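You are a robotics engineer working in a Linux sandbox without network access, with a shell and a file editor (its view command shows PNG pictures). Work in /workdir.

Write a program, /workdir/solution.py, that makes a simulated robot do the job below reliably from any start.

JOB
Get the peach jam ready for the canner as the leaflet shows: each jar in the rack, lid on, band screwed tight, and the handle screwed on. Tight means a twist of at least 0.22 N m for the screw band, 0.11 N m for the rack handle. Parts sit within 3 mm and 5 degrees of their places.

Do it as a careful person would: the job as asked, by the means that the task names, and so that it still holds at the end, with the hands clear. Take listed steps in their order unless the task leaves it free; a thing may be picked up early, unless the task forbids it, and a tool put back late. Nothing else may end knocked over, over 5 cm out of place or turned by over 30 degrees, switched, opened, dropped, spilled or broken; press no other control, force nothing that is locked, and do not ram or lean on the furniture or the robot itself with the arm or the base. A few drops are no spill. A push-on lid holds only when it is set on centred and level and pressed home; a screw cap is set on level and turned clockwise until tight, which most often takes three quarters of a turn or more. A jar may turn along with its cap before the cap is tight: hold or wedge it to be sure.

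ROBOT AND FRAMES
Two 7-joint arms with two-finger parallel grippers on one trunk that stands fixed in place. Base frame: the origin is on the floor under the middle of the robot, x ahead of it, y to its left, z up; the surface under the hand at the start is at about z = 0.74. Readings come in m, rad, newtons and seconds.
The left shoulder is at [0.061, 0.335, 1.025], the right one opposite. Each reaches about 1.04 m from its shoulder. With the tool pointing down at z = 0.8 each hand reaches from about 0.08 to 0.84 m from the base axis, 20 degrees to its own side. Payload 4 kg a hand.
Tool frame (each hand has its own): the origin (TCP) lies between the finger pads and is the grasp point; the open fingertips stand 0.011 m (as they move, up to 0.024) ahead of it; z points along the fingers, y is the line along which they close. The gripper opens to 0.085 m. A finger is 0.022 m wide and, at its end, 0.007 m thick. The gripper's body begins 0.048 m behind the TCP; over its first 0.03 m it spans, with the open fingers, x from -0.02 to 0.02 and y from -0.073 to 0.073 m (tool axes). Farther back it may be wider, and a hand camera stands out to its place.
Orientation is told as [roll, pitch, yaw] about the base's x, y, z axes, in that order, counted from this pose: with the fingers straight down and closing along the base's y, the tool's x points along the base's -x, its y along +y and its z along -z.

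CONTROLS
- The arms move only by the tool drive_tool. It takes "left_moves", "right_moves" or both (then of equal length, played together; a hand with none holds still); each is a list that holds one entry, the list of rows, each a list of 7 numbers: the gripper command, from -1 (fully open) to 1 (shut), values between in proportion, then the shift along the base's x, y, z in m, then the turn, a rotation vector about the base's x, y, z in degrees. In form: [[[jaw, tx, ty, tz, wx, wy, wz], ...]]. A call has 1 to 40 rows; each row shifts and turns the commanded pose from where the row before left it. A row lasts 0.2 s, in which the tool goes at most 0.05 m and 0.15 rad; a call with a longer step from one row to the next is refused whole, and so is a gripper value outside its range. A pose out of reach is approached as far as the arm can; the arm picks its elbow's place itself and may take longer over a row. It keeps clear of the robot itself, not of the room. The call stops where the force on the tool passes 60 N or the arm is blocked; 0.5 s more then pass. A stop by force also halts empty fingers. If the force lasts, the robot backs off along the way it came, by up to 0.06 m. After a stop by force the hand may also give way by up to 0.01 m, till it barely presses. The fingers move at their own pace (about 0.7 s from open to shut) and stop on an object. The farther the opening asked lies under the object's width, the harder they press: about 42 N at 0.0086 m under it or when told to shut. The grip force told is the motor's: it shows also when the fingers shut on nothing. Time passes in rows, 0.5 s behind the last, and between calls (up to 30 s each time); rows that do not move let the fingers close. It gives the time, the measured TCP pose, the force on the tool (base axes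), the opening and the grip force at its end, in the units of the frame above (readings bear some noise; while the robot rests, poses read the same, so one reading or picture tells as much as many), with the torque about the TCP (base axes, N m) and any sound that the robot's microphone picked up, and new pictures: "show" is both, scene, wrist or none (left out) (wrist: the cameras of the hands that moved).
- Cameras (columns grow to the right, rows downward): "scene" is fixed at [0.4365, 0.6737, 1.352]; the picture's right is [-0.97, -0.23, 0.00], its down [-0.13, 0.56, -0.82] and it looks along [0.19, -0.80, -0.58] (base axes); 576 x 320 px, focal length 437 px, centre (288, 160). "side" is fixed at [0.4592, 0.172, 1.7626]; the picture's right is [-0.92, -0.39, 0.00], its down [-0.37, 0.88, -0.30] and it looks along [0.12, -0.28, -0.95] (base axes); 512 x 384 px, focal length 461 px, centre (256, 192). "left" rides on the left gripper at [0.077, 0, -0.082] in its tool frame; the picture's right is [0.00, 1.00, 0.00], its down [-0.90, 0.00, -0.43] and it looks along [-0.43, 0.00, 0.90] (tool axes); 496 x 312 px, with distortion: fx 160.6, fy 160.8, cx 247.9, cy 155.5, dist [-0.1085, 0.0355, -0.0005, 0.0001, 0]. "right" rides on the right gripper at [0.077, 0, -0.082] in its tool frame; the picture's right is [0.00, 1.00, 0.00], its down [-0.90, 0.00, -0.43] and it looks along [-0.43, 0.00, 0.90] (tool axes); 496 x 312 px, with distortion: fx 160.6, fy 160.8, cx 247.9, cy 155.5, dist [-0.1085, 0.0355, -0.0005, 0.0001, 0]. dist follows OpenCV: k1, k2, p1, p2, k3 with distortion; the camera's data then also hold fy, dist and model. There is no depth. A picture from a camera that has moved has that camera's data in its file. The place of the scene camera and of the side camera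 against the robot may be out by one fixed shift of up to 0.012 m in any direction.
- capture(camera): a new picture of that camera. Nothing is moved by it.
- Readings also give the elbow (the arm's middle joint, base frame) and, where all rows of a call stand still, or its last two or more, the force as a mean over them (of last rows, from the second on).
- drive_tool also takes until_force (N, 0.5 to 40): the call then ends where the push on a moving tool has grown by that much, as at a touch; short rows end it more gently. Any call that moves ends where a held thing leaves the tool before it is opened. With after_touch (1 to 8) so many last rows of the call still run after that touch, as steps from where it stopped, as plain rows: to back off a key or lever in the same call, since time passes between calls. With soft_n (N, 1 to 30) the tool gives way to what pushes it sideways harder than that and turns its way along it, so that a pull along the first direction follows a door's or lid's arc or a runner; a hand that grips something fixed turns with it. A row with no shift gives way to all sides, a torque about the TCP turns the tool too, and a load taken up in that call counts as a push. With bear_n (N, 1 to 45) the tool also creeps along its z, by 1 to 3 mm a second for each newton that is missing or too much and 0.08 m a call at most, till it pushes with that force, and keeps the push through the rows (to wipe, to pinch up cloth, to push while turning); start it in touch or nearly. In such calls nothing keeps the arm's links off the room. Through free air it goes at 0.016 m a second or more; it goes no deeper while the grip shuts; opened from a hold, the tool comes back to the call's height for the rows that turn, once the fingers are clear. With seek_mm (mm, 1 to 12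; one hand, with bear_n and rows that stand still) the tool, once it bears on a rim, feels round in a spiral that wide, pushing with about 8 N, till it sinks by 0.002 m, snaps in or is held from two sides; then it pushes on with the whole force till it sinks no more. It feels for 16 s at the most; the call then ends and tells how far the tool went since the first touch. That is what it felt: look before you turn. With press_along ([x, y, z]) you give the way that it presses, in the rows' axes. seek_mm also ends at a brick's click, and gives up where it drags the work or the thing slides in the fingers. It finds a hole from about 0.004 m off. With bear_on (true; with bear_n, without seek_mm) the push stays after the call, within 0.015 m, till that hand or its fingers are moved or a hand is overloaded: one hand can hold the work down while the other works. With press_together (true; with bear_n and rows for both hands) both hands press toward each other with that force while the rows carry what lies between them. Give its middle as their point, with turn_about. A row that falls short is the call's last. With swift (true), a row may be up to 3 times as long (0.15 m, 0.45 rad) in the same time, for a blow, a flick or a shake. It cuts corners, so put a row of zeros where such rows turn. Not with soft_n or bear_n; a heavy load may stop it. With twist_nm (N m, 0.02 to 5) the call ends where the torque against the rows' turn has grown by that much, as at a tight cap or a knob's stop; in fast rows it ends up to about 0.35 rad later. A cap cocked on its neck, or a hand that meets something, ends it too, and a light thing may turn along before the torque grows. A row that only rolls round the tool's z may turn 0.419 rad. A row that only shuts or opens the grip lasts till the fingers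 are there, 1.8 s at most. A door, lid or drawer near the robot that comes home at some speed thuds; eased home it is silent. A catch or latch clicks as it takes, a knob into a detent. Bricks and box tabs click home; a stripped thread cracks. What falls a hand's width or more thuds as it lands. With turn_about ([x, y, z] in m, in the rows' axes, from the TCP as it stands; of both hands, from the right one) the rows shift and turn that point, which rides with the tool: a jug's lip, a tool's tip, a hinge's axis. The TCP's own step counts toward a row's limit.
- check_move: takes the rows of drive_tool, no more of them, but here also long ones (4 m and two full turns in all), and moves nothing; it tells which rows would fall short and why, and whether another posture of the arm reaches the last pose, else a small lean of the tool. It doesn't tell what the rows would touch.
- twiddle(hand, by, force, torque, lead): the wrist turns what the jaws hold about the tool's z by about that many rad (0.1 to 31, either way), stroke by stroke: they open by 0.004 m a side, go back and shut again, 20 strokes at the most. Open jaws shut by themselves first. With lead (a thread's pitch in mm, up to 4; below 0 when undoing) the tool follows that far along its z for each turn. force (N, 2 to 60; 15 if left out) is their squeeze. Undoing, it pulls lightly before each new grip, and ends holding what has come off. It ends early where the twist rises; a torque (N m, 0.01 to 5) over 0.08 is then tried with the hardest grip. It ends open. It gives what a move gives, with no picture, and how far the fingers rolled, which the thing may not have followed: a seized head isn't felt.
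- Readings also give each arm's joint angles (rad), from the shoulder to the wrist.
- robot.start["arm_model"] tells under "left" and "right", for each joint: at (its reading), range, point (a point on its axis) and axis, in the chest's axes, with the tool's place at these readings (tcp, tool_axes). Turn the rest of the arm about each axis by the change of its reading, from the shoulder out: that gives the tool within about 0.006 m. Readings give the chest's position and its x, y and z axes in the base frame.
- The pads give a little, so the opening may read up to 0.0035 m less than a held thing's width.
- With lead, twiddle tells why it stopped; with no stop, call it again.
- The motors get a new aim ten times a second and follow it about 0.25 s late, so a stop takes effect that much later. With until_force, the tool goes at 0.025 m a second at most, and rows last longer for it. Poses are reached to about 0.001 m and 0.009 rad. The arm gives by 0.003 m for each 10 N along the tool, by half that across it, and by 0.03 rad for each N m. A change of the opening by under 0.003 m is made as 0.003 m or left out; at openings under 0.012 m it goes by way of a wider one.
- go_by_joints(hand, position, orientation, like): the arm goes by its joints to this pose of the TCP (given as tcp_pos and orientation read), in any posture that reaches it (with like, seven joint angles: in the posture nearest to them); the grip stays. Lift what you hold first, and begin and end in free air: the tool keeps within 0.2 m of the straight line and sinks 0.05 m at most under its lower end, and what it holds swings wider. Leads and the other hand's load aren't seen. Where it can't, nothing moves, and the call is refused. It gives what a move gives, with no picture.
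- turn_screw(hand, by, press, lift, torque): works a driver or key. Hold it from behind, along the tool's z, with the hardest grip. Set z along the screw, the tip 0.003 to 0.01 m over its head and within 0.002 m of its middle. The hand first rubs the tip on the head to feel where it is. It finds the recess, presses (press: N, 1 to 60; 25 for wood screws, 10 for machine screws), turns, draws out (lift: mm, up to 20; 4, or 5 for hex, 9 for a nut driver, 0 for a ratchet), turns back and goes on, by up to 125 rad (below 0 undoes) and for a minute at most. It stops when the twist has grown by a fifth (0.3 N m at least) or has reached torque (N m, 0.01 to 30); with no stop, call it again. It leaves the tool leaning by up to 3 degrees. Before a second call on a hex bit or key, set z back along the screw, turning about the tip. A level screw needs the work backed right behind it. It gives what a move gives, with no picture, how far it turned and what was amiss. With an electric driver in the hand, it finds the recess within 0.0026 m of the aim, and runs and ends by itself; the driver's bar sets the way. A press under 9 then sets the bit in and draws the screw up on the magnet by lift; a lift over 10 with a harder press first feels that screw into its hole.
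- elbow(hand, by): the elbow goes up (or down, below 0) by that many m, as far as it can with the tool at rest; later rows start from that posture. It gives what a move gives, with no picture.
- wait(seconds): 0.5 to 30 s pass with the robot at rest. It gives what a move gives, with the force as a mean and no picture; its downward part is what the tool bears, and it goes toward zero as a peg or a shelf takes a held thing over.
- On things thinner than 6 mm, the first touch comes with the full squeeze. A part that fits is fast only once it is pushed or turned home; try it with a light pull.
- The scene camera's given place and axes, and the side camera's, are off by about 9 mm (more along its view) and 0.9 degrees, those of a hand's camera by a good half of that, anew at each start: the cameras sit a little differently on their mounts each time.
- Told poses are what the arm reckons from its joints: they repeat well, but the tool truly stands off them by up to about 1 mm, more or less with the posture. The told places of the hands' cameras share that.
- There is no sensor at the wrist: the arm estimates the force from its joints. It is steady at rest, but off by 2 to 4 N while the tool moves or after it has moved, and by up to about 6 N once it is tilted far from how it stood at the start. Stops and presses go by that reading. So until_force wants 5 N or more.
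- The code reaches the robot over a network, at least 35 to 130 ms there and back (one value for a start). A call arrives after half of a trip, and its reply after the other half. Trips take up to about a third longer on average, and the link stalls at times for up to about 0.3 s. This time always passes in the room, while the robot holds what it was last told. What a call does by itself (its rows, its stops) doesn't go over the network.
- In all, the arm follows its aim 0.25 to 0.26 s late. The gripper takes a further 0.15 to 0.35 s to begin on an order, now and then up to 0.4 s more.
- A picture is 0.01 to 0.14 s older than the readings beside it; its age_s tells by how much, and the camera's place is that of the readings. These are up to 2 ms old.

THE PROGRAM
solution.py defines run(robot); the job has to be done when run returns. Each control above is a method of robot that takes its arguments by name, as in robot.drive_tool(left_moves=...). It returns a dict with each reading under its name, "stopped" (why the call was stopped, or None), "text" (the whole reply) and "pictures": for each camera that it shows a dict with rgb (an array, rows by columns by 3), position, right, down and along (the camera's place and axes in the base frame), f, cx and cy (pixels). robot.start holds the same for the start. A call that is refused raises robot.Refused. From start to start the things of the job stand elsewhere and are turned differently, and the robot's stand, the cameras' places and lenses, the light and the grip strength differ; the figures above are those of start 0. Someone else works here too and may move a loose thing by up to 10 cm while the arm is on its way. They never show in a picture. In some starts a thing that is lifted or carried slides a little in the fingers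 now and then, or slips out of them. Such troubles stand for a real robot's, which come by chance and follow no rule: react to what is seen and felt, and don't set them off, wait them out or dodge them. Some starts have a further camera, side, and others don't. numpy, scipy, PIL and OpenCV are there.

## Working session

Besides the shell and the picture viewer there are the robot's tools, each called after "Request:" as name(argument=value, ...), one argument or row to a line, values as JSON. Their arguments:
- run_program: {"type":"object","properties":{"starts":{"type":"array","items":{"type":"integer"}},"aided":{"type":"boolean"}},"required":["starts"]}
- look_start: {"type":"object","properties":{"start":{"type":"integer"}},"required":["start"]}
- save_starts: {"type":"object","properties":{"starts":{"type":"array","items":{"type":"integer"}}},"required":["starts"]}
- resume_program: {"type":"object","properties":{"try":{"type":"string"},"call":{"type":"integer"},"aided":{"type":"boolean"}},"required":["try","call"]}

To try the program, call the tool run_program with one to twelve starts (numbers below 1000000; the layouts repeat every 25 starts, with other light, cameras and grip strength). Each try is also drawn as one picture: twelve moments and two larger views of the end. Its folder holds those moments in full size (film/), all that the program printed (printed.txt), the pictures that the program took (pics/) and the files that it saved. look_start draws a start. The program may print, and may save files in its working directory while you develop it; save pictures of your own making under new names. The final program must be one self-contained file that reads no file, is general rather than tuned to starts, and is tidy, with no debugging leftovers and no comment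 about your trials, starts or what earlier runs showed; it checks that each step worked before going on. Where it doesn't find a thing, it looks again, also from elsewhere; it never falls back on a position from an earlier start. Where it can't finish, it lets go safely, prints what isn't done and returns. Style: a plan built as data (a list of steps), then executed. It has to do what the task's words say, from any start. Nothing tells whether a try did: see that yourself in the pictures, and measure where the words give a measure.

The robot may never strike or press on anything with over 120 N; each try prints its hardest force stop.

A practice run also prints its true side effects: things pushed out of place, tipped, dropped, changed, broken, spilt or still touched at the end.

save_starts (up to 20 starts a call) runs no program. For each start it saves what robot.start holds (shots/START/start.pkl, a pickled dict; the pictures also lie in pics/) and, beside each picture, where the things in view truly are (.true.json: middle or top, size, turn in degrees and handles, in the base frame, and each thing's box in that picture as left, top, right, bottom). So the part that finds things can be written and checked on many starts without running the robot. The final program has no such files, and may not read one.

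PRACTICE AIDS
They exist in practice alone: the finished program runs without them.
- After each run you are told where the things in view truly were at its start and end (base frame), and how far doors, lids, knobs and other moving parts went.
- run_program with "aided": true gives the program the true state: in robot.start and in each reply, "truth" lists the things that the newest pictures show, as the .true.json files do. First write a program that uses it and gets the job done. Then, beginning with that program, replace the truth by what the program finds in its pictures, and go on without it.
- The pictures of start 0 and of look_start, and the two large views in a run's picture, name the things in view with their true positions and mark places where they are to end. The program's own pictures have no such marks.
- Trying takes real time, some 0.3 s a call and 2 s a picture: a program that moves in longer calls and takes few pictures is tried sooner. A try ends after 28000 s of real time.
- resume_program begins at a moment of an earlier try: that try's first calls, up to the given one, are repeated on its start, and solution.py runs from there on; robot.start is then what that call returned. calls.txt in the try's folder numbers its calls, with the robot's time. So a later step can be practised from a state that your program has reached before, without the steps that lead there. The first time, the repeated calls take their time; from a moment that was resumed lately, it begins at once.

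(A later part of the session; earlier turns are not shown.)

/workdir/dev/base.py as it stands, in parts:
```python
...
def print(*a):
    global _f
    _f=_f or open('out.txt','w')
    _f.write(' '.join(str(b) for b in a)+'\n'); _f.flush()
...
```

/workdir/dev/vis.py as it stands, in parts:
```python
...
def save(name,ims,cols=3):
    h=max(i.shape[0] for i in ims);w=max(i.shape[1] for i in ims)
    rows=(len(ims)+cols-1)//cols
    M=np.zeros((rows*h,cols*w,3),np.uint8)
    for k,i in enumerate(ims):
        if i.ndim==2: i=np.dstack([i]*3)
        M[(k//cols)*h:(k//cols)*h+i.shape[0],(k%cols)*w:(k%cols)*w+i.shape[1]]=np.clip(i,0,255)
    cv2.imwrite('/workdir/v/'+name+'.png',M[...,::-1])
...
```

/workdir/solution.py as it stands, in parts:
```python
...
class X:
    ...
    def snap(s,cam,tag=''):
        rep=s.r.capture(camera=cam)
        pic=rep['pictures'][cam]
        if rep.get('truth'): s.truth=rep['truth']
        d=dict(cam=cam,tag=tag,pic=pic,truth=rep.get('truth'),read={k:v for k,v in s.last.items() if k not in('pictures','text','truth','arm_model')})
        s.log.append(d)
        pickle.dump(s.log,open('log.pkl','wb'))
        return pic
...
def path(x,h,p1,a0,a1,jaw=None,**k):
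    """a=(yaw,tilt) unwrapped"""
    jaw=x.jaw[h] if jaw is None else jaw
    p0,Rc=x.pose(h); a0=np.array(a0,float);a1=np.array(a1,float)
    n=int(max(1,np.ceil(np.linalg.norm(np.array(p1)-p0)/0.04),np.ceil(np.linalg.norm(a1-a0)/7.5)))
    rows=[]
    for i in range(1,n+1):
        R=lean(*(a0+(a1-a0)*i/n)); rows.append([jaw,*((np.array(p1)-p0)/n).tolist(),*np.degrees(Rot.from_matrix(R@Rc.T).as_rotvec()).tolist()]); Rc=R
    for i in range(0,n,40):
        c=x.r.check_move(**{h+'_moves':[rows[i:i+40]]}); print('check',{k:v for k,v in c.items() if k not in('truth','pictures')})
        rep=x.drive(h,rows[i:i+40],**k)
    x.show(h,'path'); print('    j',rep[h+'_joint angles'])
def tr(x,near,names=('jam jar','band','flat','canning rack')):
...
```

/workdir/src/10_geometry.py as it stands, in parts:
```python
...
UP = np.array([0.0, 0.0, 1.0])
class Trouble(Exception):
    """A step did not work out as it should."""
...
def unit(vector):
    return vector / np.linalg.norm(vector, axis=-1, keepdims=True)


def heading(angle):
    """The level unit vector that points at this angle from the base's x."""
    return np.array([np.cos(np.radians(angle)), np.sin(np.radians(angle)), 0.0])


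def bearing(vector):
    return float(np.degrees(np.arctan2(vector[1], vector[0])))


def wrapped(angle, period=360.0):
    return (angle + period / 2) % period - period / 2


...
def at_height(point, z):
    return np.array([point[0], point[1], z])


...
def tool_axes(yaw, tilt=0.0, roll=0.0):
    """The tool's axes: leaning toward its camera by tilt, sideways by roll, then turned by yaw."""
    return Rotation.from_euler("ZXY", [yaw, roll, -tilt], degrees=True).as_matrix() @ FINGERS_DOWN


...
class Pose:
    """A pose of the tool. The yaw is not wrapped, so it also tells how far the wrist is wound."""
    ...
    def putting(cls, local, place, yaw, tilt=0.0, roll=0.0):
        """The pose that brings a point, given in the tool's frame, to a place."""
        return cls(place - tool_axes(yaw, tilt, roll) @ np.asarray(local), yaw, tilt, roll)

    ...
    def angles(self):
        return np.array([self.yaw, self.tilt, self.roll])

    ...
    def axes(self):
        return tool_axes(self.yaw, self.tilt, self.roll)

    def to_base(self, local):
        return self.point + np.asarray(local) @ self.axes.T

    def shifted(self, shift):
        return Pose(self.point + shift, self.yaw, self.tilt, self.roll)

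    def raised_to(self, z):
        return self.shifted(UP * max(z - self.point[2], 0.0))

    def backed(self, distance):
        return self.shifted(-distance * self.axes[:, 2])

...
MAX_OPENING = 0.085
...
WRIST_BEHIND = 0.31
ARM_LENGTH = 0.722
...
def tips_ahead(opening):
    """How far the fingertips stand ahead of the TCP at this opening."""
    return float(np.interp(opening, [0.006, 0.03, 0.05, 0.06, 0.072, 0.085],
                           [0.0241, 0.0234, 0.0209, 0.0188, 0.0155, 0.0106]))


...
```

View /workdir/v/a.png

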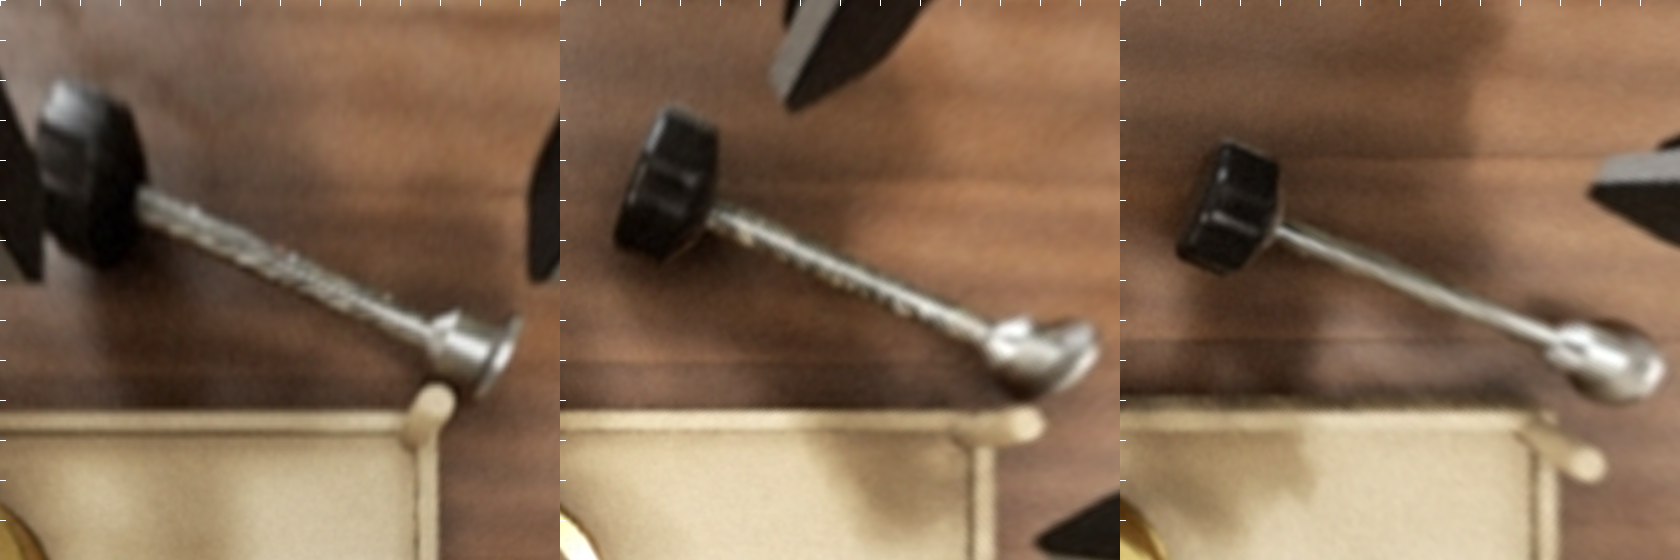

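```bash
cd /workdir; cat > src/20_arm.py <<'E'


# ---------------------------------------------------------------------------
# The arms
# ---------------------------------------------------------------------------

ROWS_PER_CALL = 40
ROW_SHIFT = 0.04
ROW_TURN = 7.5


def between(start, goal, shift=ROW_SHIFT, turn=ROW_TURN):
    """Evenly spaced poses that lead from start to goal."""
    way, swing = goal.point - start.point, goal.angles - start.angles
    count = int(np.ceil(max(np.linalg.norm(way) / shift, np.linalg.norm(swing) / turn, 1.0)))
    return [Pose(start.point + way * k / count, *(start.angles + swing * k / count).tolist())
            for k in range(1, count + 1)]


class Link:
    """The robot's controls, with the newest of each reading."""

    def __init__(self, robot):
        self.robot = robot
        self.readings = dict(robot.start)

    def call(self, control, **arguments):
        try:
            reply = getattr(self.robot, control)(**arguments)
        except self.robot.Refused as refusal:
            raise Trouble(f"{control} was refused: {refusal}") from refusal
        self.readings.update(reply)
        return reply


class Arm:
    def __init__(self, link, side):
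        self.link, self.side = link, side
        self.sign = 1.0 if side == "left" else -1.0
        self.shoulder = np.array([0.061, 0.335 * self.sign, 1.025])
        self.winding = 0.0
        self.opening = MAX_OPENING
        self.mount = np.zeros(6)

    def read(self, name):
        return np.array(self.link.readings[f"{self.side}_{name}"], dtype=float)

    @property
    def pose(self):
        yaw, roll, pitch = Rotation.from_euler("xyz", self.read("orientation")).as_euler("ZXY", degrees=True)
        return Pose(self.read("tcp_pos"), self.winding + wrapped(yaw - self.winding), -pitch, roll)

    @property
    def width(self):
        return float(self.read("width"))

    def slack(self, pose):
        """How much farther the arm could stretch at this pose."""
        return ARM_LENGTH - float(np.linalg.norm(pose.backed(WRIST_BEHIND).point - self.shoulder))

    def within_reach(self, pose):
        """The pose, drawn level toward the shoulder as far as the arm's length asks."""
        wrist = pose.backed(WRIST_BEHIND).point - self.shoulder
        excess = np.hypot(wrist[0], wrist[1]) - np.sqrt(max(ARM_LENGTH ** 2 - wrist[2] ** 2, 0.0))
        return pose.shifted(-max(excess, 0.0) * heading(bearing(wrist)))

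    def rows(self, poses):
        """The rows of drive_tool that lead through the poses."""
        jaw = float(np.clip(1.0 - 2.0 * self.opening / MAX_OPENING, -1.0, 1.0))
        return [[jaw, *(b.point - a.point).tolist(),
                 *Rotation.from_matrix(b.axes @ a.axes.T).as_rotvec(degrees=True).tolist()]
                for a, b in zip([self.pose, *poses], poses)]

    def follow(self, poses, **options):
        """Lead the tool through the poses. Tells why it was stopped, if it was."""
        for first in range(0, len(poses), ROWS_PER_CALL):
            stretch = poses[first:first + ROWS_PER_CALL]
            before = self.pose.yaw
            reply = self.link.call("drive_tool", **{f"{self.side}_moves": [self.rows(stretch)]}, **options)
            self.winding = (before + stretch[-1].yaw) / 2 if reply["stopped"] else stretch[-1].yaw
            if reply["stopped"]:
                return reply["stopped"]
        return None

    def off(self, goal):
        """How far the tool is from a pose, in metres and in degrees."""
        pose = self.pose
        return float(np.linalg.norm(pose.point - goal.point)), float(np.abs(pose.angles - goal.angles).max())

    def settle(self, goal, shift=0.0005, turn=0.4):
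        """Correct what is left between the tool and a pose that it has been sent to."""
        for _ in range(2):
            distance, angle = self.off(goal)
            if distance < shift and angle < turn:
                return
            self.follow(between(self.pose, goal))
        distance, angle = self.off(goal)
        if distance > max(shift, 0.003) or angle > max(turn, 2.0):
            raise Trouble(f"the {self.side} hand does not get to its pose")

    def go(self, goal, **options):
        return self.follow(between(self.pose, goal), **options)

    def grip(self, opening):
        self.opening = opening
        self.follow([self.pose])
        return self.width

    def touch(self, goal, force=6.0, pace=0.003):
        """Move slowly toward a pose. Tells whether the tool met something on the way."""
        return self.follow(between(self.pose, goal, shift=pace), until_force=force) is not None
E
cat > dev/devtools.py <<'E'


# ---- development only ----
import pickle, builtins
np.set_printoptions(precision=4, suppress=True, linewidth=200)
_out = open('out.txt', 'w')
def log(*a):
    _out.write(' '.join(str(b) for b in a) + '\n'); _out.flush()
LOG = []
def show(arm, tag=''):
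    p = arm.pose; L = arm.link.readings
    log(tag, arm.side, 't', L['time_s'], p.point, p.angles.round(1), 'F', arm.read('wrist_force'), 'T', arm.read('torque'), 'w', arm.width, L[arm.side + '_finger_force'], str(L['stopped'] or '')[:70])
def say(rep):
    log('   |', [l for l in rep['text'].split('\n') if not l.startswith(('left_', 'right_', 'chest', 'time_s'))])
def snap(link, cam, tag=''):
    rep = link.call('capture', camera=cam)
    LOG.append(dict(cam=cam, tag=tag, pic=rep['pictures'][cam], truth=rep.get('truth'), read={k: v for k, v in link.readings.items() if k not in ('pictures', 'text', 'truth', 'arm_model')}))
    pickle.dump(LOG, open('log.pkl', 'wb'))
    return rep
def truth(link, name, cam='side'):
    T = link.call('capture', camera=cam)['truth']
    return [(t['centre'], t['yaw'], t['tilt']) for t in T if name in t['name']]
E
cat > dev/h1.py <<'E'
def run(robot):
    link=Link(robot); R=Arm(link,'right'); L=Arm(link,'left')
    show(R); show(L); log(R.read('joint angles'),L.read('joint angles'))
    for p in (Pose(np.array([0.95,-0.3,0.9]),0), Pose(np.array([0.5,-0.3,0.9]),100)):
        c=link.call('check_move',right_moves=[R.rows(between(R.pose,p))]); log({k:v for k,v in c.items() if k not in('truth','pictures')})
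    rack=np.array([0.593,0.116,0.749])
    axis=unit(heading(67.6)+UP*0.05); mid=np.array([0.723,-0.236,0.753])
    tilt=40
    # tool leans toward the knob; camera on the upper side (negative tilt)
    yaw=67.6-360
    yaw=67.6-180; tl=tilt
    s=0.022
    local=np.array([0,0,tips_ahead(0.006)-0.0075])
    g=Pose.putting(local,mid+axis*s,yaw,tl)
    R.opening=0.03
    R.go(R.pose.raised_to(0.93)); R.go(g.raised_to(0.93)); R.go(g.shifted(UP*0.06)); show(R,'hover'); snap(link,'right','hover')
    R.go(g.shifted(UP*0.01)); R.settle(g.shifted(UP*0.01)); log(R.touch(g)); show(R,'at')
    R.grip(0); show(R,'grip'); snap(link,'right','grip')
    p=R.pose; la=p.axes.T@axis; foot=p.axes.T@(mid-axis*0.057-p.point); log('in tool',la,foot)
    R.go(p.shifted(UP*0.16)); show(R,'lift'); log(truth(link,'handle')); snap(link,'right','lift')
    t2=tl-90+2.9
    log(tool_axes(-150,t2)@la)
    up=Pose.putting(foot,at_height(rack,0.83),-325,t2)
    up=Pose.putting(foot,at_height(rack,0.83),-300,t2)
    for y in (-300,-280,-260):
        up=Pose.putting(foot,at_height(rack,0.83),y,t2)
        c=link.call('check_move',right_moves=[R.rows(between(R.pose,up))]); log(y,R.slack(up),c['text'])
    up=Pose.putting(foot,at_height(rack,0.83),-280,t2)
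    R.go(Pose(R.pose.point,R.pose.yaw,t2)); show(R,'upright'); log(truth(link,'handle')); snap(link,'right','upright')
    R.go(up); R.settle(up); show(R,'over'); log(truth(link,'handle')); snap(link,'right','over')
    q=up.shifted(-UP*0.05); R.go(q); R.settle(q); show(R,'near'); log(truth(link,'handle')); snap(link,'right','near'); snap(link,'scene')
    log(R.touch(q.shifted(-UP*0.025),5,0.002)); show(R,'touch'); log('foot',R.pose.to_base(foot),truth(link,'handle'))
E
cat src/10_geometry.py src/20_arm.py dev/devtools.py dev/h1.py > solution.py; python3 -c "import ast;ast.parse(open('solution.py').read())"
```

```text
(no output)
```

Request:
resume_program(
  try="006_start3",
  call=176,
  aided=true,
)

```text
start 3: the program crashed; ended at 202 s after 9 calls; force stops 0; side effects: none; picture: runs/013_start3/film.png
truly, at the start (base frame, m): small canning rack middle [0.593, 0.116, 0.757], turned -97.0 degrees; little peach jam jar middle [0.6, 0.395, 0.775], turned -90.0 degrees; flat canning lid middle [0.487, -0.072, 0.763], turned -90.0 degrees; little peach jam jar middle [0.6, 0.305, 0.775], turned -90.0 degrees; flat canning lid middle [0.487, -0.15, 0.763], turned -90.0 degrees; little peach jam jar middle [0.51, 0.395, 0.775], turned -90.0 degrees; flat canning lid middle [0.565, -0.072, 0.763], turned -90.0 degrees; little peach jam jar middle [0.51, 0.305, 0.775], turned -90.0 degrees; flat canning lid middle [0.565, -0.15, 0.763], turned -90.0 degrees; screw band middle [0.397, -0.208, 0.747], turned 10.0 degrees; screw band middle [0.581, -0.242, 0.755], turned -101.0 degrees; screw band middle [0.643, -0.072, 0.755], turned -90.0 degrees; screw band middle [0.643, -0.15, 0.755], turned -90.0 degrees; rack handle middle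 [0.723, -0.236, 0.753], turned -30.0 degrees; blue enamel jar tray middle [0.555, 0.35, 0.745], turned -90.0 degrees; lid drying board middle [0.565, -0.15, 0.753], turned -90.0 degrees
truly, at the end (base frame, m): small canning rack middle [0.593, 0.116, 0.757], turned -97.0 degrees; little peach jam jar middle [0.63, 0.069, 0.78], turned 173.0 degrees; flat canning lid middle [0.487, -0.072, 0.763], turned -90.0 degrees; little peach jam jar middle [0.64, 0.154, 0.78], turned -97.0 degrees; flat canning lid middle [0.486, -0.151, 0.763], turned -90.0 degrees; little peach jam jar middle [0.556, 0.163, 0.78], turned 173.0 degrees; flat canning lid middle [0.556, 0.163, 0.811], turned -115.0 degrees; little peach jam jar middle [0.546, 0.08, 0.78], turned -97.0 degrees; flat canning lid middle [0.546, 0.081, 0.811], turned -115.0 degrees; screw band middle [0.397, -0.208, 0.747], turned 10.0 degrees; screw band middle [0.581, -0.242, 0.755], turned -101.0 degrees; screw band middle [0.643, -0.072, 0.755], turned -90.0 degrees; screw band middle [0.643, -0.15, 0.755], turned -90.0 degrees; rack handle middle [0.723, -0.236, 0.753], turned -30.0 degrees; lid drying board middle [0.565, -0.15, 0.753], turned -90.0 degrees; blue enamel jar tray middle [0.555, 0.35, 0.745], turned -90.0 degrees
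Traceback (most recent call last):
  File "solution.py", line 367, in run
    R.go(g.shifted(UP*0.01)); R.settle(g.shifted(UP*0.01)); log(R.touch(g)); show(R,'at')
                              ~~~~~~~~^^^^^^^^^^^^^^^^^^^^
  File "solution.py", line 316, in settle
    raise Trouble(f"the {self.side} hand does not get to its pose")
<run_path>.Trouble: the right hand does not get to its pose
```

```bash
cd /workdir; cat > dev/h1.py <<'E'
def run(robot):
    link=Link(robot); R=Arm(link,'right'); L=Arm(link,'left')
    rack=np.array([0.593,0.116,0.749])
    axis=unit(heading(67.6)+UP*0.05); mid=np.array([0.723,-0.236,0.753])
    local=np.array([0,0,tips_ahead(0.006)-0.0075])
    def pick(mid,axis,yaw,tl,s,local):
        g=Pose.putting(local,mid+axis*s,yaw,tl)
        R.opening=0.03
        R.go(R.pose.raised_to(0.9)); R.go(g.raised_to(0.9)); R.go(g.shifted(UP*0.06)); show(R,'hover'); snap(link,'right','hover')
        R.go(g.shifted(UP*0.01)); R.settle(g.shifted(UP*0.01)); log(R.touch(g)); show(R,'at')
        R.grip(0); show(R,'grip'); snap(link,'right','grip')
        p=R.pose; la=p.axes.T@axis; foot=p.axes.T@(mid-axis*0.057-p.point); log('in tool',la,foot)
        return la,foot
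    la,foot=pick(mid,axis,-112.4,0,0.02,local)
    p=R.pose
    R.go(p.shifted(UP*0.04)); log(truth(link,'handle'))
    axis=unit(heading(180)+UP*0.05); mid=np.array([0.62,-0.36,0.753])
    q=Pose.putting(foot,mid-axis*0.057,0,0)
    R.go(q.shifted(UP*0.04)); R.go(q.shifted(UP*0.006)); log(R.touch(q.shifted(-UP*0.004),5,0.002)); show(R,'laid'); R.grip(0.03); R.go(q.shifted(UP*0.05)); log(truth(link,'handle'))
    snap(link,'right','laid')
    tl=-40
    la,foot=pick(mid,axis,-180,tl,0.018,np.array([0,0,tips_ahead(0.006)-0.005]))
    p=R.pose
    R.go(p.shifted(UP*0.16)); show(R,'lift'); log(truth(link,'handle')); snap(link,'right','lift')
    t2=tl+90-2.9
    log(tool_axes(-150,t2)@la)
    up=Pose.putting(foot,at_height(rack,0.83),-7,t2)
    R.go(Pose(np.array([0.5,-0.25,0.92]),-7,t2)); show(R,'upright'); log(truth(link,'handle')); snap(link,'right','upright')
    R.go(up); R.settle(up); show(R,'over'); log(truth(link,'handle')); snap(link,'right','over')
    q=up.shifted(-UP*0.05); R.go(q); R.settle(q); show(R,'near'); log(truth(link,'handle')); snap(link,'right','near'); snap(link,'scene')
    log(R.touch(q.shifted(-UP*0.025),5,0.002)); show(R,'touch'); log('foot',R.pose.to_base(foot),truth(link,'handle')); snap(link,'right','touch')
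E
cat src/10_geometry.py src/20_arm.py dev/devtools.py dev/h1.py > solution.py; python3 -c "import ast;ast.parse(open('solution.py').read())"
```

```text
(no output)
```

Request:
resume_program(
  try="006_start3",
  call=176,
  aided=true,
)

```text
start 3: the program ran to its end; ended at 243 s after 44 calls; force stops 0; side effects: cr handle is still touched; picture: runs/014_start3/film.png
truly, at the start (base frame, m): small canning rack middle [0.593, 0.116, 0.757], turned -97.0 degrees; little peach jam jar middle [0.6, 0.395, 0.775], turned -90.0 degrees; flat canning lid middle [0.487, -0.072, 0.763], turned -90.0 degrees; little peach jam jar middle [0.6, 0.305, 0.775], turned -90.0 degrees; flat canning lid middle [0.487, -0.15, 0.763], turned -90.0 degrees; little peach jam jar middle [0.51, 0.395, 0.775], turned -90.0 degrees; flat canning lid middle [0.565, -0.072, 0.763], turned -90.0 degrees; little peach jam jar middle [0.51, 0.305, 0.775], turned -90.0 degrees; flat canning lid middle [0.565, -0.15, 0.763], turned -90.0 degrees; screw band middle [0.397, -0.208, 0.747], turned 10.0 degrees; screw band middle [0.581, -0.242, 0.755], turned -101.0 degrees; screw band middle [0.643, -0.072, 0.755], turned -90.0 degrees; screw band middle [0.643, -0.15, 0.755], turned -90.0 degrees; rack handle middle [0.723, -0.236, 0.753], turned -30.0 degrees; blue enamel jar tray middle [0.555, 0.35, 0.745], turned -90.0 degrees; lid drying board middle [0.565, -0.15, 0.753], turned -90.0 degrees
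truly, at the end (base frame, m): small canning rack middle [0.593, 0.116, 0.757], turned -97.0 degrees; little peach jam jar middle [0.63, 0.069, 0.78], turned 173.0 degrees; flat canning lid middle [0.487, -0.072, 0.763], turned -90.0 degrees; little peach jam jar middle [0.64, 0.154, 0.78], turned -97.0 degrees; flat canning lid middle [0.486, -0.151, 0.763], turned -90.0 degrees; little peach jam jar middle [0.556, 0.163, 0.78], turned 173.0 degrees; flat canning lid middle [0.556, 0.163, 0.811], turned -115.0 degrees; little peach jam jar middle [0.546, 0.08, 0.78], turned -97.0 degrees; flat canning lid middle [0.546, 0.081, 0.811], turned -115.0 degrees; screw band middle [0.397, -0.208, 0.747], turned 10.0 degrees; screw band middle [0.581, -0.242, 0.755], turned -101.0 degrees; screw band middle [0.643, -0.072, 0.755], turned -90.0 degrees; screw band middle [0.643, -0.15, 0.755], turned -90.0 degrees; rack handle middle [0.591, 0.116, 0.829], turned -162.0 degrees; blue enamel jar tray middle [0.555, 0.35, 0.745], turned -90.0 degrees; canning leaflet middle [0.862, 0.111, 0.873], turned -87.0 degrees
```

```bash
cd /workdir; cat runs/014_start3/out.txt; tail -2 runs/014_start3/calls.txt; cd dev; python3 - <<'E'
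from vis import *
A=pickle.load(open('../runs/014_start3/log.pkl','rb'))
print([l['tag'] for l in A])
save('a',[A[i]['pic']['rgb'] for i in (3,5,6,8,9,10)],3)
E
```

```text
hover right t 197.5 [ 0.7306 -0.2178  0.8298] [-112.4   -0.1    0.1] F [-2.   0.  -0.9] T [ 0.1  -0.53 -0.14] w 0.0295 0.1 
False
at right t 200.1 [ 0.7306 -0.2177  0.7708] [-112.4   -0.1    0.1] F [-2.   0.  -0.1] T [ 0.07 -0.53  0.04] w 0.0295 0.0 
grip right t 201.5 [ 0.7308 -0.2177  0.7713] [-112.4    0.4   -0.1] F [-1.8 -0.6 -0.4] T [ 0.14 -0.46 -0.1 ] w 0.0067 41.3 
in tool [ 0.9984 -0.0003 -0.0569] [-0.0767 -0.0002  0.0217]
[([0.723, -0.236, 0.792], -30.0, 87)]
True
laid right t 209.9 [ 0.6003 -0.3607  0.7713] [-0.2  0.1 -0.1] F [-0.3 -0.3 -1.1] T [-0.08 -0.35 -0.18] w 0.0067 41.0 stopped in row 5 (right hand): the force on the tool changed by as muc
[([0.621, -0.36, 0.753], 82.0, 87)]
hover right t 220.3 [ 0.5901 -0.359   0.829 ] [-179.7  -39.8    0.4] F [-2.   1.4 -1.8] T [-0.26 -0.44 -0.36] w 0.03 0.0 
False
at right t 222.9 [ 0.5905 -0.3596  0.7683] [-179.8  -40.2    0.1] F [-2.3 -0.4 -2.7] T [-0.01 -0.8  -0.22] w 0.03 0.0 
grip right t 224.4 [ 0.5911 -0.3598  0.7699] [-179.8  -40.3    0.1] F [-1.2  0.9 -0.3] T [-0.08 -0.72 -0.37] w 0.0067 41.8 
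in tool [-0.7297 -0.0042 -0.6838] [0.0527 0.0005 0.0706]
lift right t 226.3 [ 0.5896 -0.3597  0.9288] [-179.8  -40.2    0.1] F [-1.8  0.5 -4.3] T [-0.14 -0.78 -0.5 ] w 0.0067 41.3 
[([0.618, -0.359, 0.915], 90.0, 90)]
[0.0015 0.0058 1.    ]
upright right t 232.8 [ 0.5015 -0.2506  0.9206] [-7.2 47.2  0.3] F [-2.1  0.  -2.5] T [ 0.12 -0.56 -0.26] w 0.0067 41.8 
[([0.514, -0.252, 0.891], -163.0, 3)]
over right t 238.2 [0.5769 0.1175 0.9165] [-7.  47.5 -0.1] F [-1.1 -0.4 -3.6] T [-0.15 -0.68 -0.11] w 0.0067 41.4 
[([0.589, 0.116, 0.887], -162.0, 2)]
near right t 240.3 [0.5775 0.1173 0.8668] [-6.9 46.8  0. ] F [-1.4 -0.3 -3. ] T [-0.05 -0.66 -0.19] w 0.0067 40.9 
[([0.59, 0.116, 0.837], -162.0, 3)]
True
touch right t 242.8 [0.5783 0.1174 0.8586] [-7.  47.2  0.1] F [-0.1  0.6 -0.8] T [-0.19 -0.39 -0.23] w 0.0067 41.1 stopped in row 7 (right hand): the force on the tool changed by as muc
foot [0.5942 0.1161 0.772 ] [([0.591, 0.116, 0.829], -162.0, 3)]
219 242.9 s capture
220 243.0 s capture
['hover', 'grip', 'laid', 'hover', 'grip', 'lift', 'upright', 'over', 'near', '', 'touch']
```

View /workdir/v/a.png

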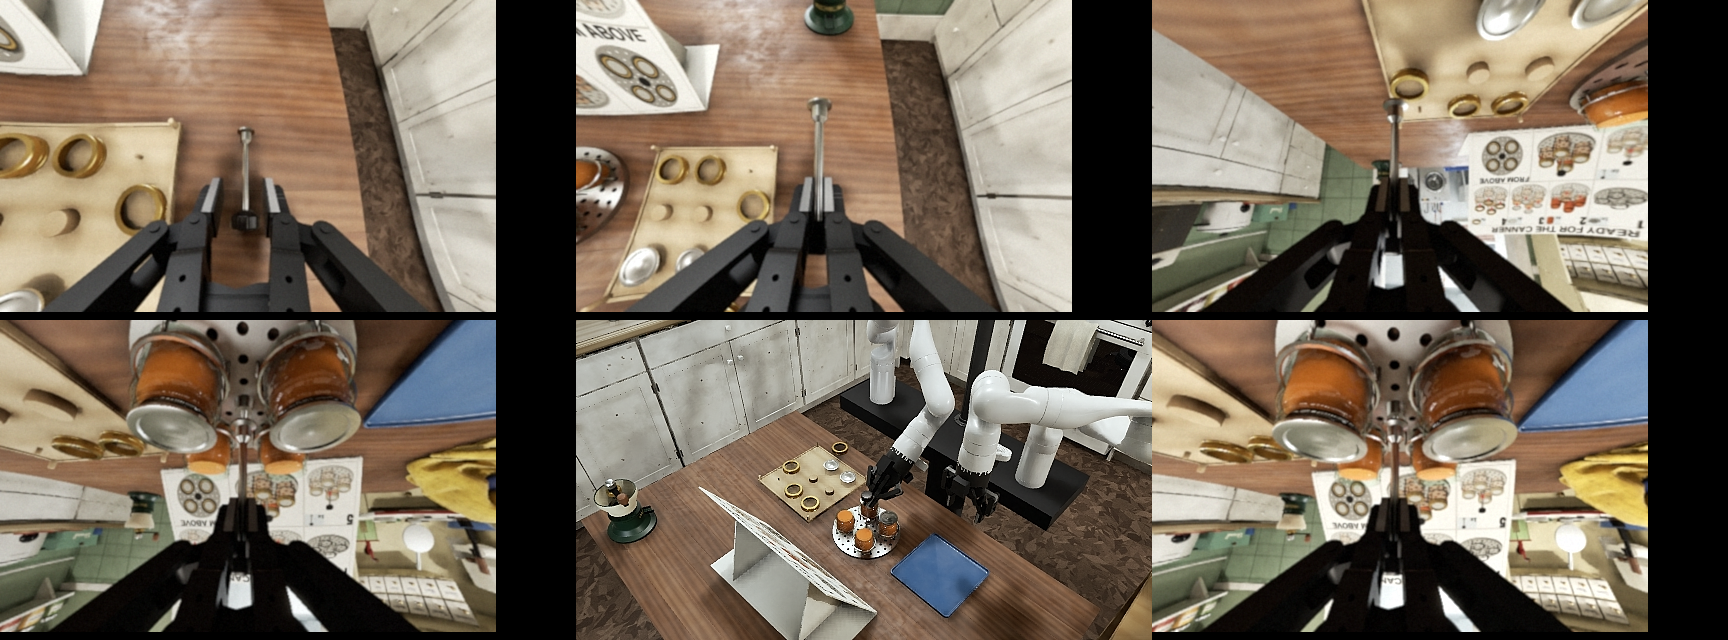

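```bash
cd /workdir; cat > dev/h2.py <<'E'
def run(robot):
    link=Link(robot); R=Arm(link,'right'); L=Arm(link,'left'); R.opening=0
    rack=np.array([0.593,0.116,0.749])
    p=R.pose
    grip=np.array([0,0,0.019])
    q=Pose.putting(grip,at_height(rack,p.to_base(grip)[2]+0.004)+np.array([0.002,0.001,0]),-7,50)
    R.go(p.shifted(UP*0.004)); R.go(q); R.settle(q); show(R,'near'); log(truth(link,'handle'))
    log(R.touch(q.shifted(-UP*0.02),5,0.002)); show(R,'touch'); log(truth(link,'handle'))
    rep=link.call('drive_tool',right_moves=[[[1,0,0,0,0,0,0]]*3],bear_n=8,seek_mm=5,press_along=[0,0,-1]); say(rep); show(R,'seek'); log(truth(link,'handle'))
    snap(link,'right','seek')
    R.grip(0.02); show(R,'open'); link.call('wait',seconds=3); log(truth(link,'handle'))
    R.go(R.pose.backed(0.06)); log(truth(link,'handle')); snap(link,'right','free')
E
cat src/10_geometry.py src/20_arm.py dev/devtools.py dev/h2.py > solution.py
```

```text
(no output)
```

Request:
resume_program(
  try="014_start3",
  call=220,
  aided=true,
)

```text
start 3: the program ran to its end; ended at 258 s after 16 calls; force stops 0; side effects: none; picture: runs/015_start3/film.png
truly, at the start (base frame, m): small canning rack middle [0.593, 0.116, 0.757], turned -97.0 degrees; little peach jam jar middle [0.6, 0.395, 0.775], turned -90.0 degrees; flat canning lid middle [0.487, -0.072, 0.763], turned -90.0 degrees; little peach jam jar middle [0.6, 0.305, 0.775], turned -90.0 degrees; flat canning lid middle [0.487, -0.15, 0.763], turned -90.0 degrees; little peach jam jar middle [0.51, 0.395, 0.775], turned -90.0 degrees; flat canning lid middle [0.565, -0.072, 0.763], turned -90.0 degrees; little peach jam jar middle [0.51, 0.305, 0.775], turned -90.0 degrees; flat canning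 lid middle [0.565, -0.15, 0.763], turned -90.0 degrees; screw band middle [0.397, -0.208, 0.747], turned 10.0 degrees; screw band middle [0.581, -0.242, 0.755], turned -101.0 degrees; screw band middle [0.643, -0.072, 0.755], turned -90.0 degrees; screw band middle [0.643, -0.15, 0.755], turned -90.0 degrees; rack handle middle [0.723, -0.236, 0.753], turned -30.0 degrees; blue enamel jar tray middle [0.555, 0.35, 0.745], turned -90.0 degrees; lid drying board middle [0.565, -0.15, 0.753], turned -90.0 degrees
truly, at the end (base frame, m): small canning rack middle [0.594, 0.116, 0.757], turned -97.0 degrees; little peach jam jar middle [0.631, 0.069, 0.78], turned 173.0 degrees; flat canning lid middle [0.487, -0.072, 0.763], turned -90.0 degrees; little peach jam jar middle [0.64, 0.154, 0.78], turned -97.0 degrees; flat canning lid middle [0.486, -0.151, 0.763], turned -90.0 degrees; little peach jam jar middle [0.556, 0.163, 0.78], turned 173.0 degrees; flat canning lid middle [0.556, 0.163, 0.811], turned -115.0 degrees; little peach jam jar middle [0.546, 0.08, 0.78], turned -97.0 degrees; flat canning lid middle [0.547, 0.081, 0.811], turned -115.0 degrees; screw band middle [0.397, -0.208, 0.747], turned 10.0 degrees; screw band middle [0.581, -0.242, 0.755], turned -101.0 degrees; screw band middle [0.643, -0.072, 0.755], turned -90.0 degrees; screw band middle [0.643, -0.15, 0.755], turned -90.0 degrees; rack handle middle [0.594, 0.116, 0.821], turned -163.0 degrees; blue enamel jar tray middle [0.555, 0.35, 0.745], turned -90.0 degrees; lid drying board middle [0.565, -0.15, 0.753], turned -90.0 degrees
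```

```bash
cd /workdir; cat runs/015_start3/out.txt; cat runs/015_start3/calls.txt | tail -16
```

```text
near right t 247.1 [0.5808 0.1174 0.8609] [-7.  49.6  0. ] F [-1.6  0.3 -2.6] T [-0.1  -0.41 -0.32] w 0.0067 41.1 
[([0.594, 0.116, 0.832], -162.0, 0)]
True
touch right t 248.9 [0.58   0.1182 0.8568] [-7.1 49.8 -0.2] F [-2.5 -0.2 -3.3] T [-0.2  -0.54 -0.25] w 0.0067 41.5 stopped in row 5 (right hand): the force on the tool changed by as muc
[([0.593, 0.117, 0.828], -163.0, 0)]
   | ["right joints allow a turn about the tool's z of: [5.76, -1.92]", 'the right tool went since the first touch: [-0.0002, -0.0007, -0.0075]', 'stopped in row 3 (right hand): it sank and bears again, or is held from two sides; the commanded pose is now the measured one']
seek right t 251.6 [0.5802 0.1179 0.8499] [-7.5 50.2 -0.1] F [-0.9 -0.7 -0.4] T [-0.12 -0.2  -0.13] w 0.0067 41.6 stopped in row 3 (right hand): it sank and bears again, or is held fro
[([0.594, 0.116, 0.821], -163.0, 0)]
open right t 253.0 [0.5802 0.1179 0.8499] [-7.5 50.2 -0.1] F [-0.7 -0.2 -0.4] T [-0.12 -0.17 -0.14] w 0.0199 0.1 
[([0.594, 0.116, 0.821], -163.0, 0)]
[([0.594, 0.116, 0.821], -163.0, 0)]
221 243.8 s drive_tool
222 244.7 s drive_tool
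223 245.5 s drive_tool
224 247.1 s drive_tool
225 247.2 s capture
226 248.9 s drive_tool
227 249.0 s capture
228 251.6 s drive_tool
229 251.7 s capture
230 251.8 s capture
231 253.0 s drive_tool
232 256.6 s wait
233 256.8 s capture
234 257.8 s drive_tool
235 257.9 s capture
236 258.0 s capture
```

```bash
cd /workdir; cat > dev/h3.py <<'E'
def run(robot):
    link=Link(robot); R=Arm(link,'right'); L=Arm(link,'left'); R.opening=0.05
    rack=np.array([0.594,0.116,0.749])
    R.go(Pose(np.array([0.45,-0.3,1.0]),-7,0))
    L.opening=0.05
    g=Pose(at_height(rack,0.884),180,0)
    L.go(g.raised_to(0.95)); snap(link,'left','knob'); L.go(g); L.settle(g); show(L,'at'); snap(link,'left','knob0')
    def st(): 
        T=link.call('capture',camera='left')['truth']
        log('    ',[(t['centre'],t['yaw'],t['tilt']) for t in T if 'handle' in t['name'] or 'canning rack' in t['name']])
    st()
    for i in range(8):
        rep=link.call('twiddle',hand='left',by=3.0,force=15,torque=0.2,lead=1.5); say(rep); show(L,'tw'); st()
E
cat src/10_geometry.py src/20_arm.py dev/devtools.py dev/h3.py > solution.py
```

```text
(no output)
```

Request:
resume_program(
  try="015_start3",
  call=236,
  aided=true,
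)

```text
start 3: the program ran to its end; ended at 435 s after 22 calls; force stops 0; side effects: none; picture: runs/016_start3/film.png
truly, at the start (base frame, m): small canning rack middle [0.593, 0.116, 0.757], turned -97.0 degrees; little peach jam jar middle [0.6, 0.395, 0.775], turned -90.0 degrees; flat canning lid middle [0.487, -0.072, 0.763], turned -90.0 degrees; little peach jam jar middle [0.6, 0.305, 0.775], turned -90.0 degrees; flat canning lid middle [0.487, -0.15, 0.763], turned -90.0 degrees; little peach jam jar middle [0.51, 0.395, 0.775], turned -90.0 degrees; flat canning lid middle [0.565, -0.072, 0.763], turned -90.0 degrees; little peach jam jar middle [0.51, 0.305, 0.775], turned -90.0 degrees; flat canning lid middle [0.565, -0.15, 0.763], turned -90.0 degrees; screw band middle [0.397, -0.208, 0.747], turned 10.0 degrees; screw band middle [0.581, -0.242, 0.755], turned -101.0 degrees; screw band middle [0.643, -0.072, 0.755], turned -90.0 degrees; screw band middle [0.643, -0.15, 0.755], turned -90.0 degrees; rack handle middle [0.723, -0.236, 0.753], turned -30.0 degrees; blue enamel jar tray middle [0.555, 0.35, 0.745], turned -90.0 degrees; lid drying board middle [0.565, -0.15, 0.753], turned -90.0 degrees
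truly, at the end (base frame, m): small canning rack middle [0.594, 0.117, 0.757], turned -107.0 degrees; little peach jam jar middle [0.623, 0.064, 0.78], turned 163.0 degrees; flat canning lid middle [0.487, -0.072, 0.763], turned -90.0 degrees; little peach jam jar middle [0.646, 0.145, 0.78], turned -107.0 degrees; flat canning lid middle [0.486, -0.151, 0.763], turned -90.0 degrees; little peach jam jar middle [0.565, 0.17, 0.78], turned 163.0 degrees; flat canning lid middle [0.565, 0.169, 0.811], turned -125.0 degrees; little peach jam jar middle [0.541, 0.089, 0.78], turned -107.0 degrees; flat canning lid middle [0.542, 0.089, 0.811], turned -125.0 degrees; screw band middle [0.397, -0.208, 0.747], turned 10.0 degrees; screw band middle [0.581, -0.242, 0.755], turned -101.0 degrees; screw band middle [0.643, -0.072, 0.755], turned -90.0 degrees; screw band middle [0.643, -0.15, 0.755], turned -90.0 degrees; rack handle middle [0.594, 0.117, 0.818], turned -171.0 degrees; canning leaflet middle [0.862, 0.111, 0.873], turned -87.0 degrees; blue enamel jar tray middle [0.555, 0.35, 0.745], turned -90.0 degrees
```

```bash
cd /workdir; cat runs/016_start3/out.txt
```

```text
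at left t 267.8 [0.5941 0.1162 0.8837] [180.3  -0.2  -0.2] F [ 0.3  0.  -0.3] T [ 0.02  0.   -0.07] w 0.0499 0.2 
     [([0.594, 0.116, 0.757], -97.0, 0), ([0.594, 0.116, 0.821], -163.0, 0)]
   | ['fingers rolled: 3.002', 'strokes: 2']
tw left t 277.9 [0.5941 0.1164 0.8833] [8.3 0.2 0. ] F [ 1.3 -0.3  0.6] T [ 0.2   0.22 -0.08] w 0.0468 0.0 
     [([0.594, 0.116, 0.757], -97.0, 0), ([0.594, 0.116, 0.821], 25.0, 0)]
   | ['fingers rolled: 3.002', 'strokes: 3']
tw left t 303.1 [0.5938 0.1168 0.8832] [16.4  0.2 -0.4] F [0.4 0.6 0.1] T [-0.12  0.11 -0.09] w 0.0468 0.0 
     [([0.594, 0.116, 0.757], -97.0, 0), ([0.594, 0.116, 0.82], -147.0, 0)]
   | ['fingers rolled: 3.002', 'strokes: 3']
tw left t 328.9 [0.5943 0.1171 0.8832] [24.4  0.4 -1.1] F [ 0.6 -1.2 -0.8] T [ 0.3  -0.04 -0.09] w 0.0461 0.1 
     [([0.594, 0.116, 0.757], -97.0, 0), ([0.594, 0.116, 0.82], 41.0, 0)]
   | ['fingers rolled: 3.002', 'strokes: 2']
tw left t 347.4 [0.5938 0.1176 0.8828] [332.7   1.   -1.3] F [ 0.7 -0.4 -0.5] T [ 0.18  0.07 -0.1 ] w 0.0473 0.1 
     [([0.594, 0.116, 0.757], -97.0, 0), ([0.594, 0.116, 0.819], -130.0, 0)]
   | ['fingers rolled: 3.002', 'strokes: 3']
tw left t 372.7 [0.5937 0.1171 0.8829] [340.3   0.7  -1.3] F [ 1.4 -0.5  1.1] T [ 0.37  0.26 -0.22] w 0.0473 0.1 
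     [([0.594, 0.116, 0.757], -97.0, 0), ([0.594, 0.116, 0.819], 58.0, 0)]
   | ['fingers rolled: 3.002', 'strokes: 3']
tw left t 398.6 [0.5943 0.1169 0.8823] [348.2   0.2  -1.4] F [0.  0.9 1.1] T [ 0.22 -0.18 -0.36] w 0.0473 0.1 
     [([0.594, 0.116, 0.757], -97.0, 0), ([0.594, 0.116, 0.818], -114.0, 0)]
   | ['fingers rolled: 0.541', 'strokes: 2', 'stopped: the twist at the wrist rose to the torque asked for']
tw left t 422.2 [0.5948 0.1163 0.8827] [119.5  -1.3   1.4] F [ 1.  -0.2 -1. ] T [ 0.    0.3  -0.05] w 0.0473 0.1 the twist at the wrist rose to the torque asked for
     [([0.593, 0.116, 0.757], -99.0, 0), ([0.593, 0.116, 0.818], -163.0, 0)]
   | ['fingers rolled: 0.035', 'strokes: 2', 'stopped: the twist at the wrist rose to the torque asked for']
tw left t 434.8 [0.5951 0.1164 0.8827] [111.9  -1.4   1.2] F [ 1.3  0.1 -0.3] T [ 0.16  0.13 -0.11] w 0.0473 0.1 the twist at the wrist rose to the torque asked for
     [([0.594, 0.117, 0.757], -107.0, 0), ([0.594, 0.117, 0.818], -171.0, 0)]
```

```bash
cd /workdir; tail -7 runs/016_start3/calls.txt; cat > dev/h4.py <<'E'
def run(robot):
    link=Link(robot); R=Arm(link,'right'); L=Arm(link,'left'); L.opening=0.047; L.winding=340
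    show(L); log(L.read('joint angles'))
    p=L.pose; g=Pose(np.array([0.594,0.116,0.883]),p.yaw-180,0)
    L.go(g); L.settle(g); L.grip(0); show(L,'grip')
    def st(): 
        T=link.call('capture',camera='left')['truth']
        return [t['yaw'] for t in T if 'handle' in t['name'] or 'canning rack' in t['name']]
    for i in range(30):
        p=L.pose; q=Pose(g.point,p.yaw-2.5,0)
        rep=link.call('drive_tool',left_moves=[L.rows([q,q,q,q])])
        log('%.1f'%L.pose.yaw,L.read('torque')[2],L.read('wrist_force'),L.width,st() if i%2 else '',[l for l in rep['text'].split('\n') if 'sound' in l or 'crack' in l])
E
cat src/10_geometry.py src/20_arm.py dev/devtools.py dev/h4.py > solution.py
```

```text
252 372.8 s capture
253 398.6 s twiddle
254 398.7 s capture
255 422.2 s twiddle
256 422.4 s capture
257 434.8 s twiddle
258 434.9 s capture
```

Request:
resume_program(
  try="016_start3",
  call=254,
  aided=true,
)

```text
start 3: the program crashed; ended at 403 s after 3 calls; force stops 0; side effects: none; picture: runs/017_start3/film.png
truly, at the start (base frame, m): small canning rack middle [0.593, 0.116, 0.757], turned -97.0 degrees; little peach jam jar middle [0.6, 0.395, 0.775], turned -90.0 degrees; flat canning lid middle [0.487, -0.072, 0.763], turned -90.0 degrees; little peach jam jar middle [0.6, 0.305, 0.775], turned -90.0 degrees; flat canning lid middle [0.487, -0.15, 0.763], turned -90.0 degrees; little peach jam jar middle [0.51, 0.395, 0.775], turned -90.0 degrees; flat canning lid middle [0.565, -0.072, 0.763], turned -90.0 degrees; little peach jam jar middle [0.51, 0.305, 0.775], turned -90.0 degrees; flat canning lid middle [0.565, -0.15, 0.763], turned -90.0 degrees; screw band middle [0.397, -0.208, 0.747], turned 10.0 degrees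; screw band middle [0.581, -0.242, 0.755], turned -101.0 degrees; screw band middle [0.643, -0.072, 0.755], turned -90.0 degrees; screw band middle [0.643, -0.15, 0.755], turned -90.0 degrees; rack handle middle [0.723, -0.236, 0.753], turned -30.0 degrees; blue enamel jar tray middle [0.555, 0.35, 0.745], turned -90.0 degrees; lid drying board middle [0.565, -0.15, 0.753], turned -90.0 degrees
truly, at the end (base frame, m): small canning rack middle [0.594, 0.116, 0.757], turned -97.0 degrees; little peach jam jar middle [0.631, 0.069, 0.78], turned 173.0 degrees; flat canning lid middle [0.487, -0.072, 0.763], turned -90.0 degrees; little peach jam jar middle [0.64, 0.153, 0.78], turned -97.0 degrees; flat canning lid middle [0.486, -0.151, 0.763], turned -90.0 degrees; little peach jam jar middle [0.556, 0.163, 0.78], turned 173.0 degrees; flat canning lid middle [0.556, 0.163, 0.811], turned -115.0 degrees; little peach jam jar middle [0.546, 0.08, 0.78], turned -97.0 degrees; flat canning lid middle [0.547, 0.08, 0.811], turned -115.0 degrees; screw band middle [0.397, -0.208, 0.747], turned 10.0 degrees; screw band middle [0.581, -0.242, 0.755], turned -101.0 degrees; screw band middle [0.643, -0.072, 0.755], turned -90.0 degrees; screw band middle [0.643, -0.15, 0.755], turned -90.0 degrees; rack handle middle [0.594, 0.116, 0.818], turned -114.0 degrees; canning leaflet middle [0.862, 0.111, 0.873], turned -87.0 degrees; blue enamel jar tray middle [0.555, 0.35, 0.745], turned -90.0 degrees
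Traceback (most recent call last):
  File "solution.py", line 355, in run
    L.go(g); L.settle(g); L.grip(0); show(L,'grip')
             ~~~~~~~~^^^
  File "solution.py", line 316, in settle
    raise Trouble(f"the {self.side} hand does not get to its pose")
<run_path>.Trouble: the left hand does not get to its pose
```

```bash
cd /workdir; cat runs/017_start3/out.txt
```

```text
 left t 398.7 [0.5942 0.1169 0.8823] [348.2   0.2  -1.4] F [-0.1  0.8  1.1] T [ 0.24 -0.19 -0.36] w 0.0473 0.1 
[-0.005  0.901 -0.787  1.243  0.607  1.225  2.571]
```

```bash
cd /workdir; python3 - <<'E'
s=open('src/20_arm.py').read()
s=s.replace("        self.winding = 0.0\n","")
s=s.replace('''        return Pose(self.read("tcp_pos"), self.winding + wrapped(yaw - self.winding), -pitch, roll)''','''        winding = self.sign * np.degrees(WRIST_AT_YAW_ZERO - self.read("joint angles")[6])
        return Pose(self.read("tcp_pos"), float(winding + wrapped(yaw - winding)), float(-pitch), float(roll))''')
s=s.replace('''            stretch = poses[first:first + ROWS_PER_CALL]
            before = self.pose.yaw
            reply = self.link.call("drive_tool", **{f"{self.side}_moves": [self.rows(stretch)]}, **options)
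            self.winding = (before + stretch[-1].yaw) / 2 if reply["stopped"] else stretch[-1].yaw
''','''            rows = self.rows(poses[first:first + ROWS_PER_CALL])
            reply = self.link.call("drive_tool", **{f"{self.side}_moves": [rows]}, **options)
''')
s=s.replace("ROW_TURN = 7.5\n","ROW_TURN = 7.5\nWRIST_AT_YAW_ZERO = 2.4\n")
open('src/20_arm.py','w').write(s)
s=open('dev/h4.py').read().replace("; L.winding=340","").replace("p.yaw-180","p.yaw+180")
open('dev/h4.py','w').write(s)
E
cat src/10_geometry.py src/20_arm.py dev/devtools.py dev/h4.py > solution.py
```

```text
(no output)
```

Request:
resume_program(
  try="016_start3",
  call=254,
  aided=true,
)

```text
start 3: the program ran to its end; ended at 452 s after 48 calls; force stops 0; side effects: cr handle is still touched; picture: runs/018_start3/film.png
truly, at the start (base frame, m): small canning rack middle [0.593, 0.116, 0.757], turned -97.0 degrees; little peach jam jar middle [0.6, 0.395, 0.775], turned -90.0 degrees; flat canning lid middle [0.487, -0.072, 0.763], turned -90.0 degrees; little peach jam jar middle [0.6, 0.305, 0.775], turned -90.0 degrees; flat canning lid middle [0.487, -0.15, 0.763], turned -90.0 degrees; little peach jam jar middle [0.51, 0.395, 0.775], turned -90.0 degrees; flat canning lid middle [0.565, -0.072, 0.763], turned -90.0 degrees; little peach jam jar middle [0.51, 0.305, 0.775], turned -90.0 degrees; flat canning lid middle [0.565, -0.15, 0.763], turned -90.0 degrees; screw band middle [0.397, -0.208, 0.747], turned 10.0 degrees; screw band middle [0.581, -0.242, 0.755], turned -101.0 degrees; screw band middle [0.643, -0.072, 0.755], turned -90.0 degrees; screw band middle [0.643, -0.15, 0.755], turned -90.0 degrees; rack handle middle [0.723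, -0.236, 0.753], turned -30.0 degrees; blue enamel jar tray middle [0.555, 0.35, 0.745], turned -90.0 degrees; lid drying board middle [0.565, -0.15, 0.753], turned -90.0 degrees
truly, at the end (base frame, m): small canning rack middle [0.594, 0.116, 0.757], turned -140.0 degrees; little peach jam jar middle [0.589, 0.057, 0.78], turned 130.0 degrees; flat canning lid middle [0.487, -0.072, 0.763], turned -90.0 degrees; little peach jam jar middle [0.653, 0.112, 0.78], turned -140.0 degrees; flat canning lid middle [0.486, -0.151, 0.763], turned -90.0 degrees; little peach jam jar middle [0.598, 0.176, 0.78], turned 130.0 degrees; flat canning lid middle [0.598, 0.176, 0.812], turned -158.0 degrees; little peach jam jar middle [0.534, 0.122, 0.78], turned -140.0 degrees; flat canning lid middle [0.535, 0.122, 0.812], turned -158.0 degrees; screw band middle [0.397, -0.208, 0.747], turned 10.0 degrees; screw band middle [0.581, -0.242, 0.755], turned -101.0 degrees; screw band middle [0.643, -0.072, 0.755], turned -90.0 degrees; screw band middle [0.643, -0.15, 0.755], turned -90.0 degrees; rack handle middle [0.594, 0.116, 0.818], turned 170.0 degrees; canning leaflet middle [0.862, 0.111, 0.873], turned -87.0 degrees; blue enamel jar tray middle [0.555, 0.35, 0.745], turned -90.0 degrees
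```

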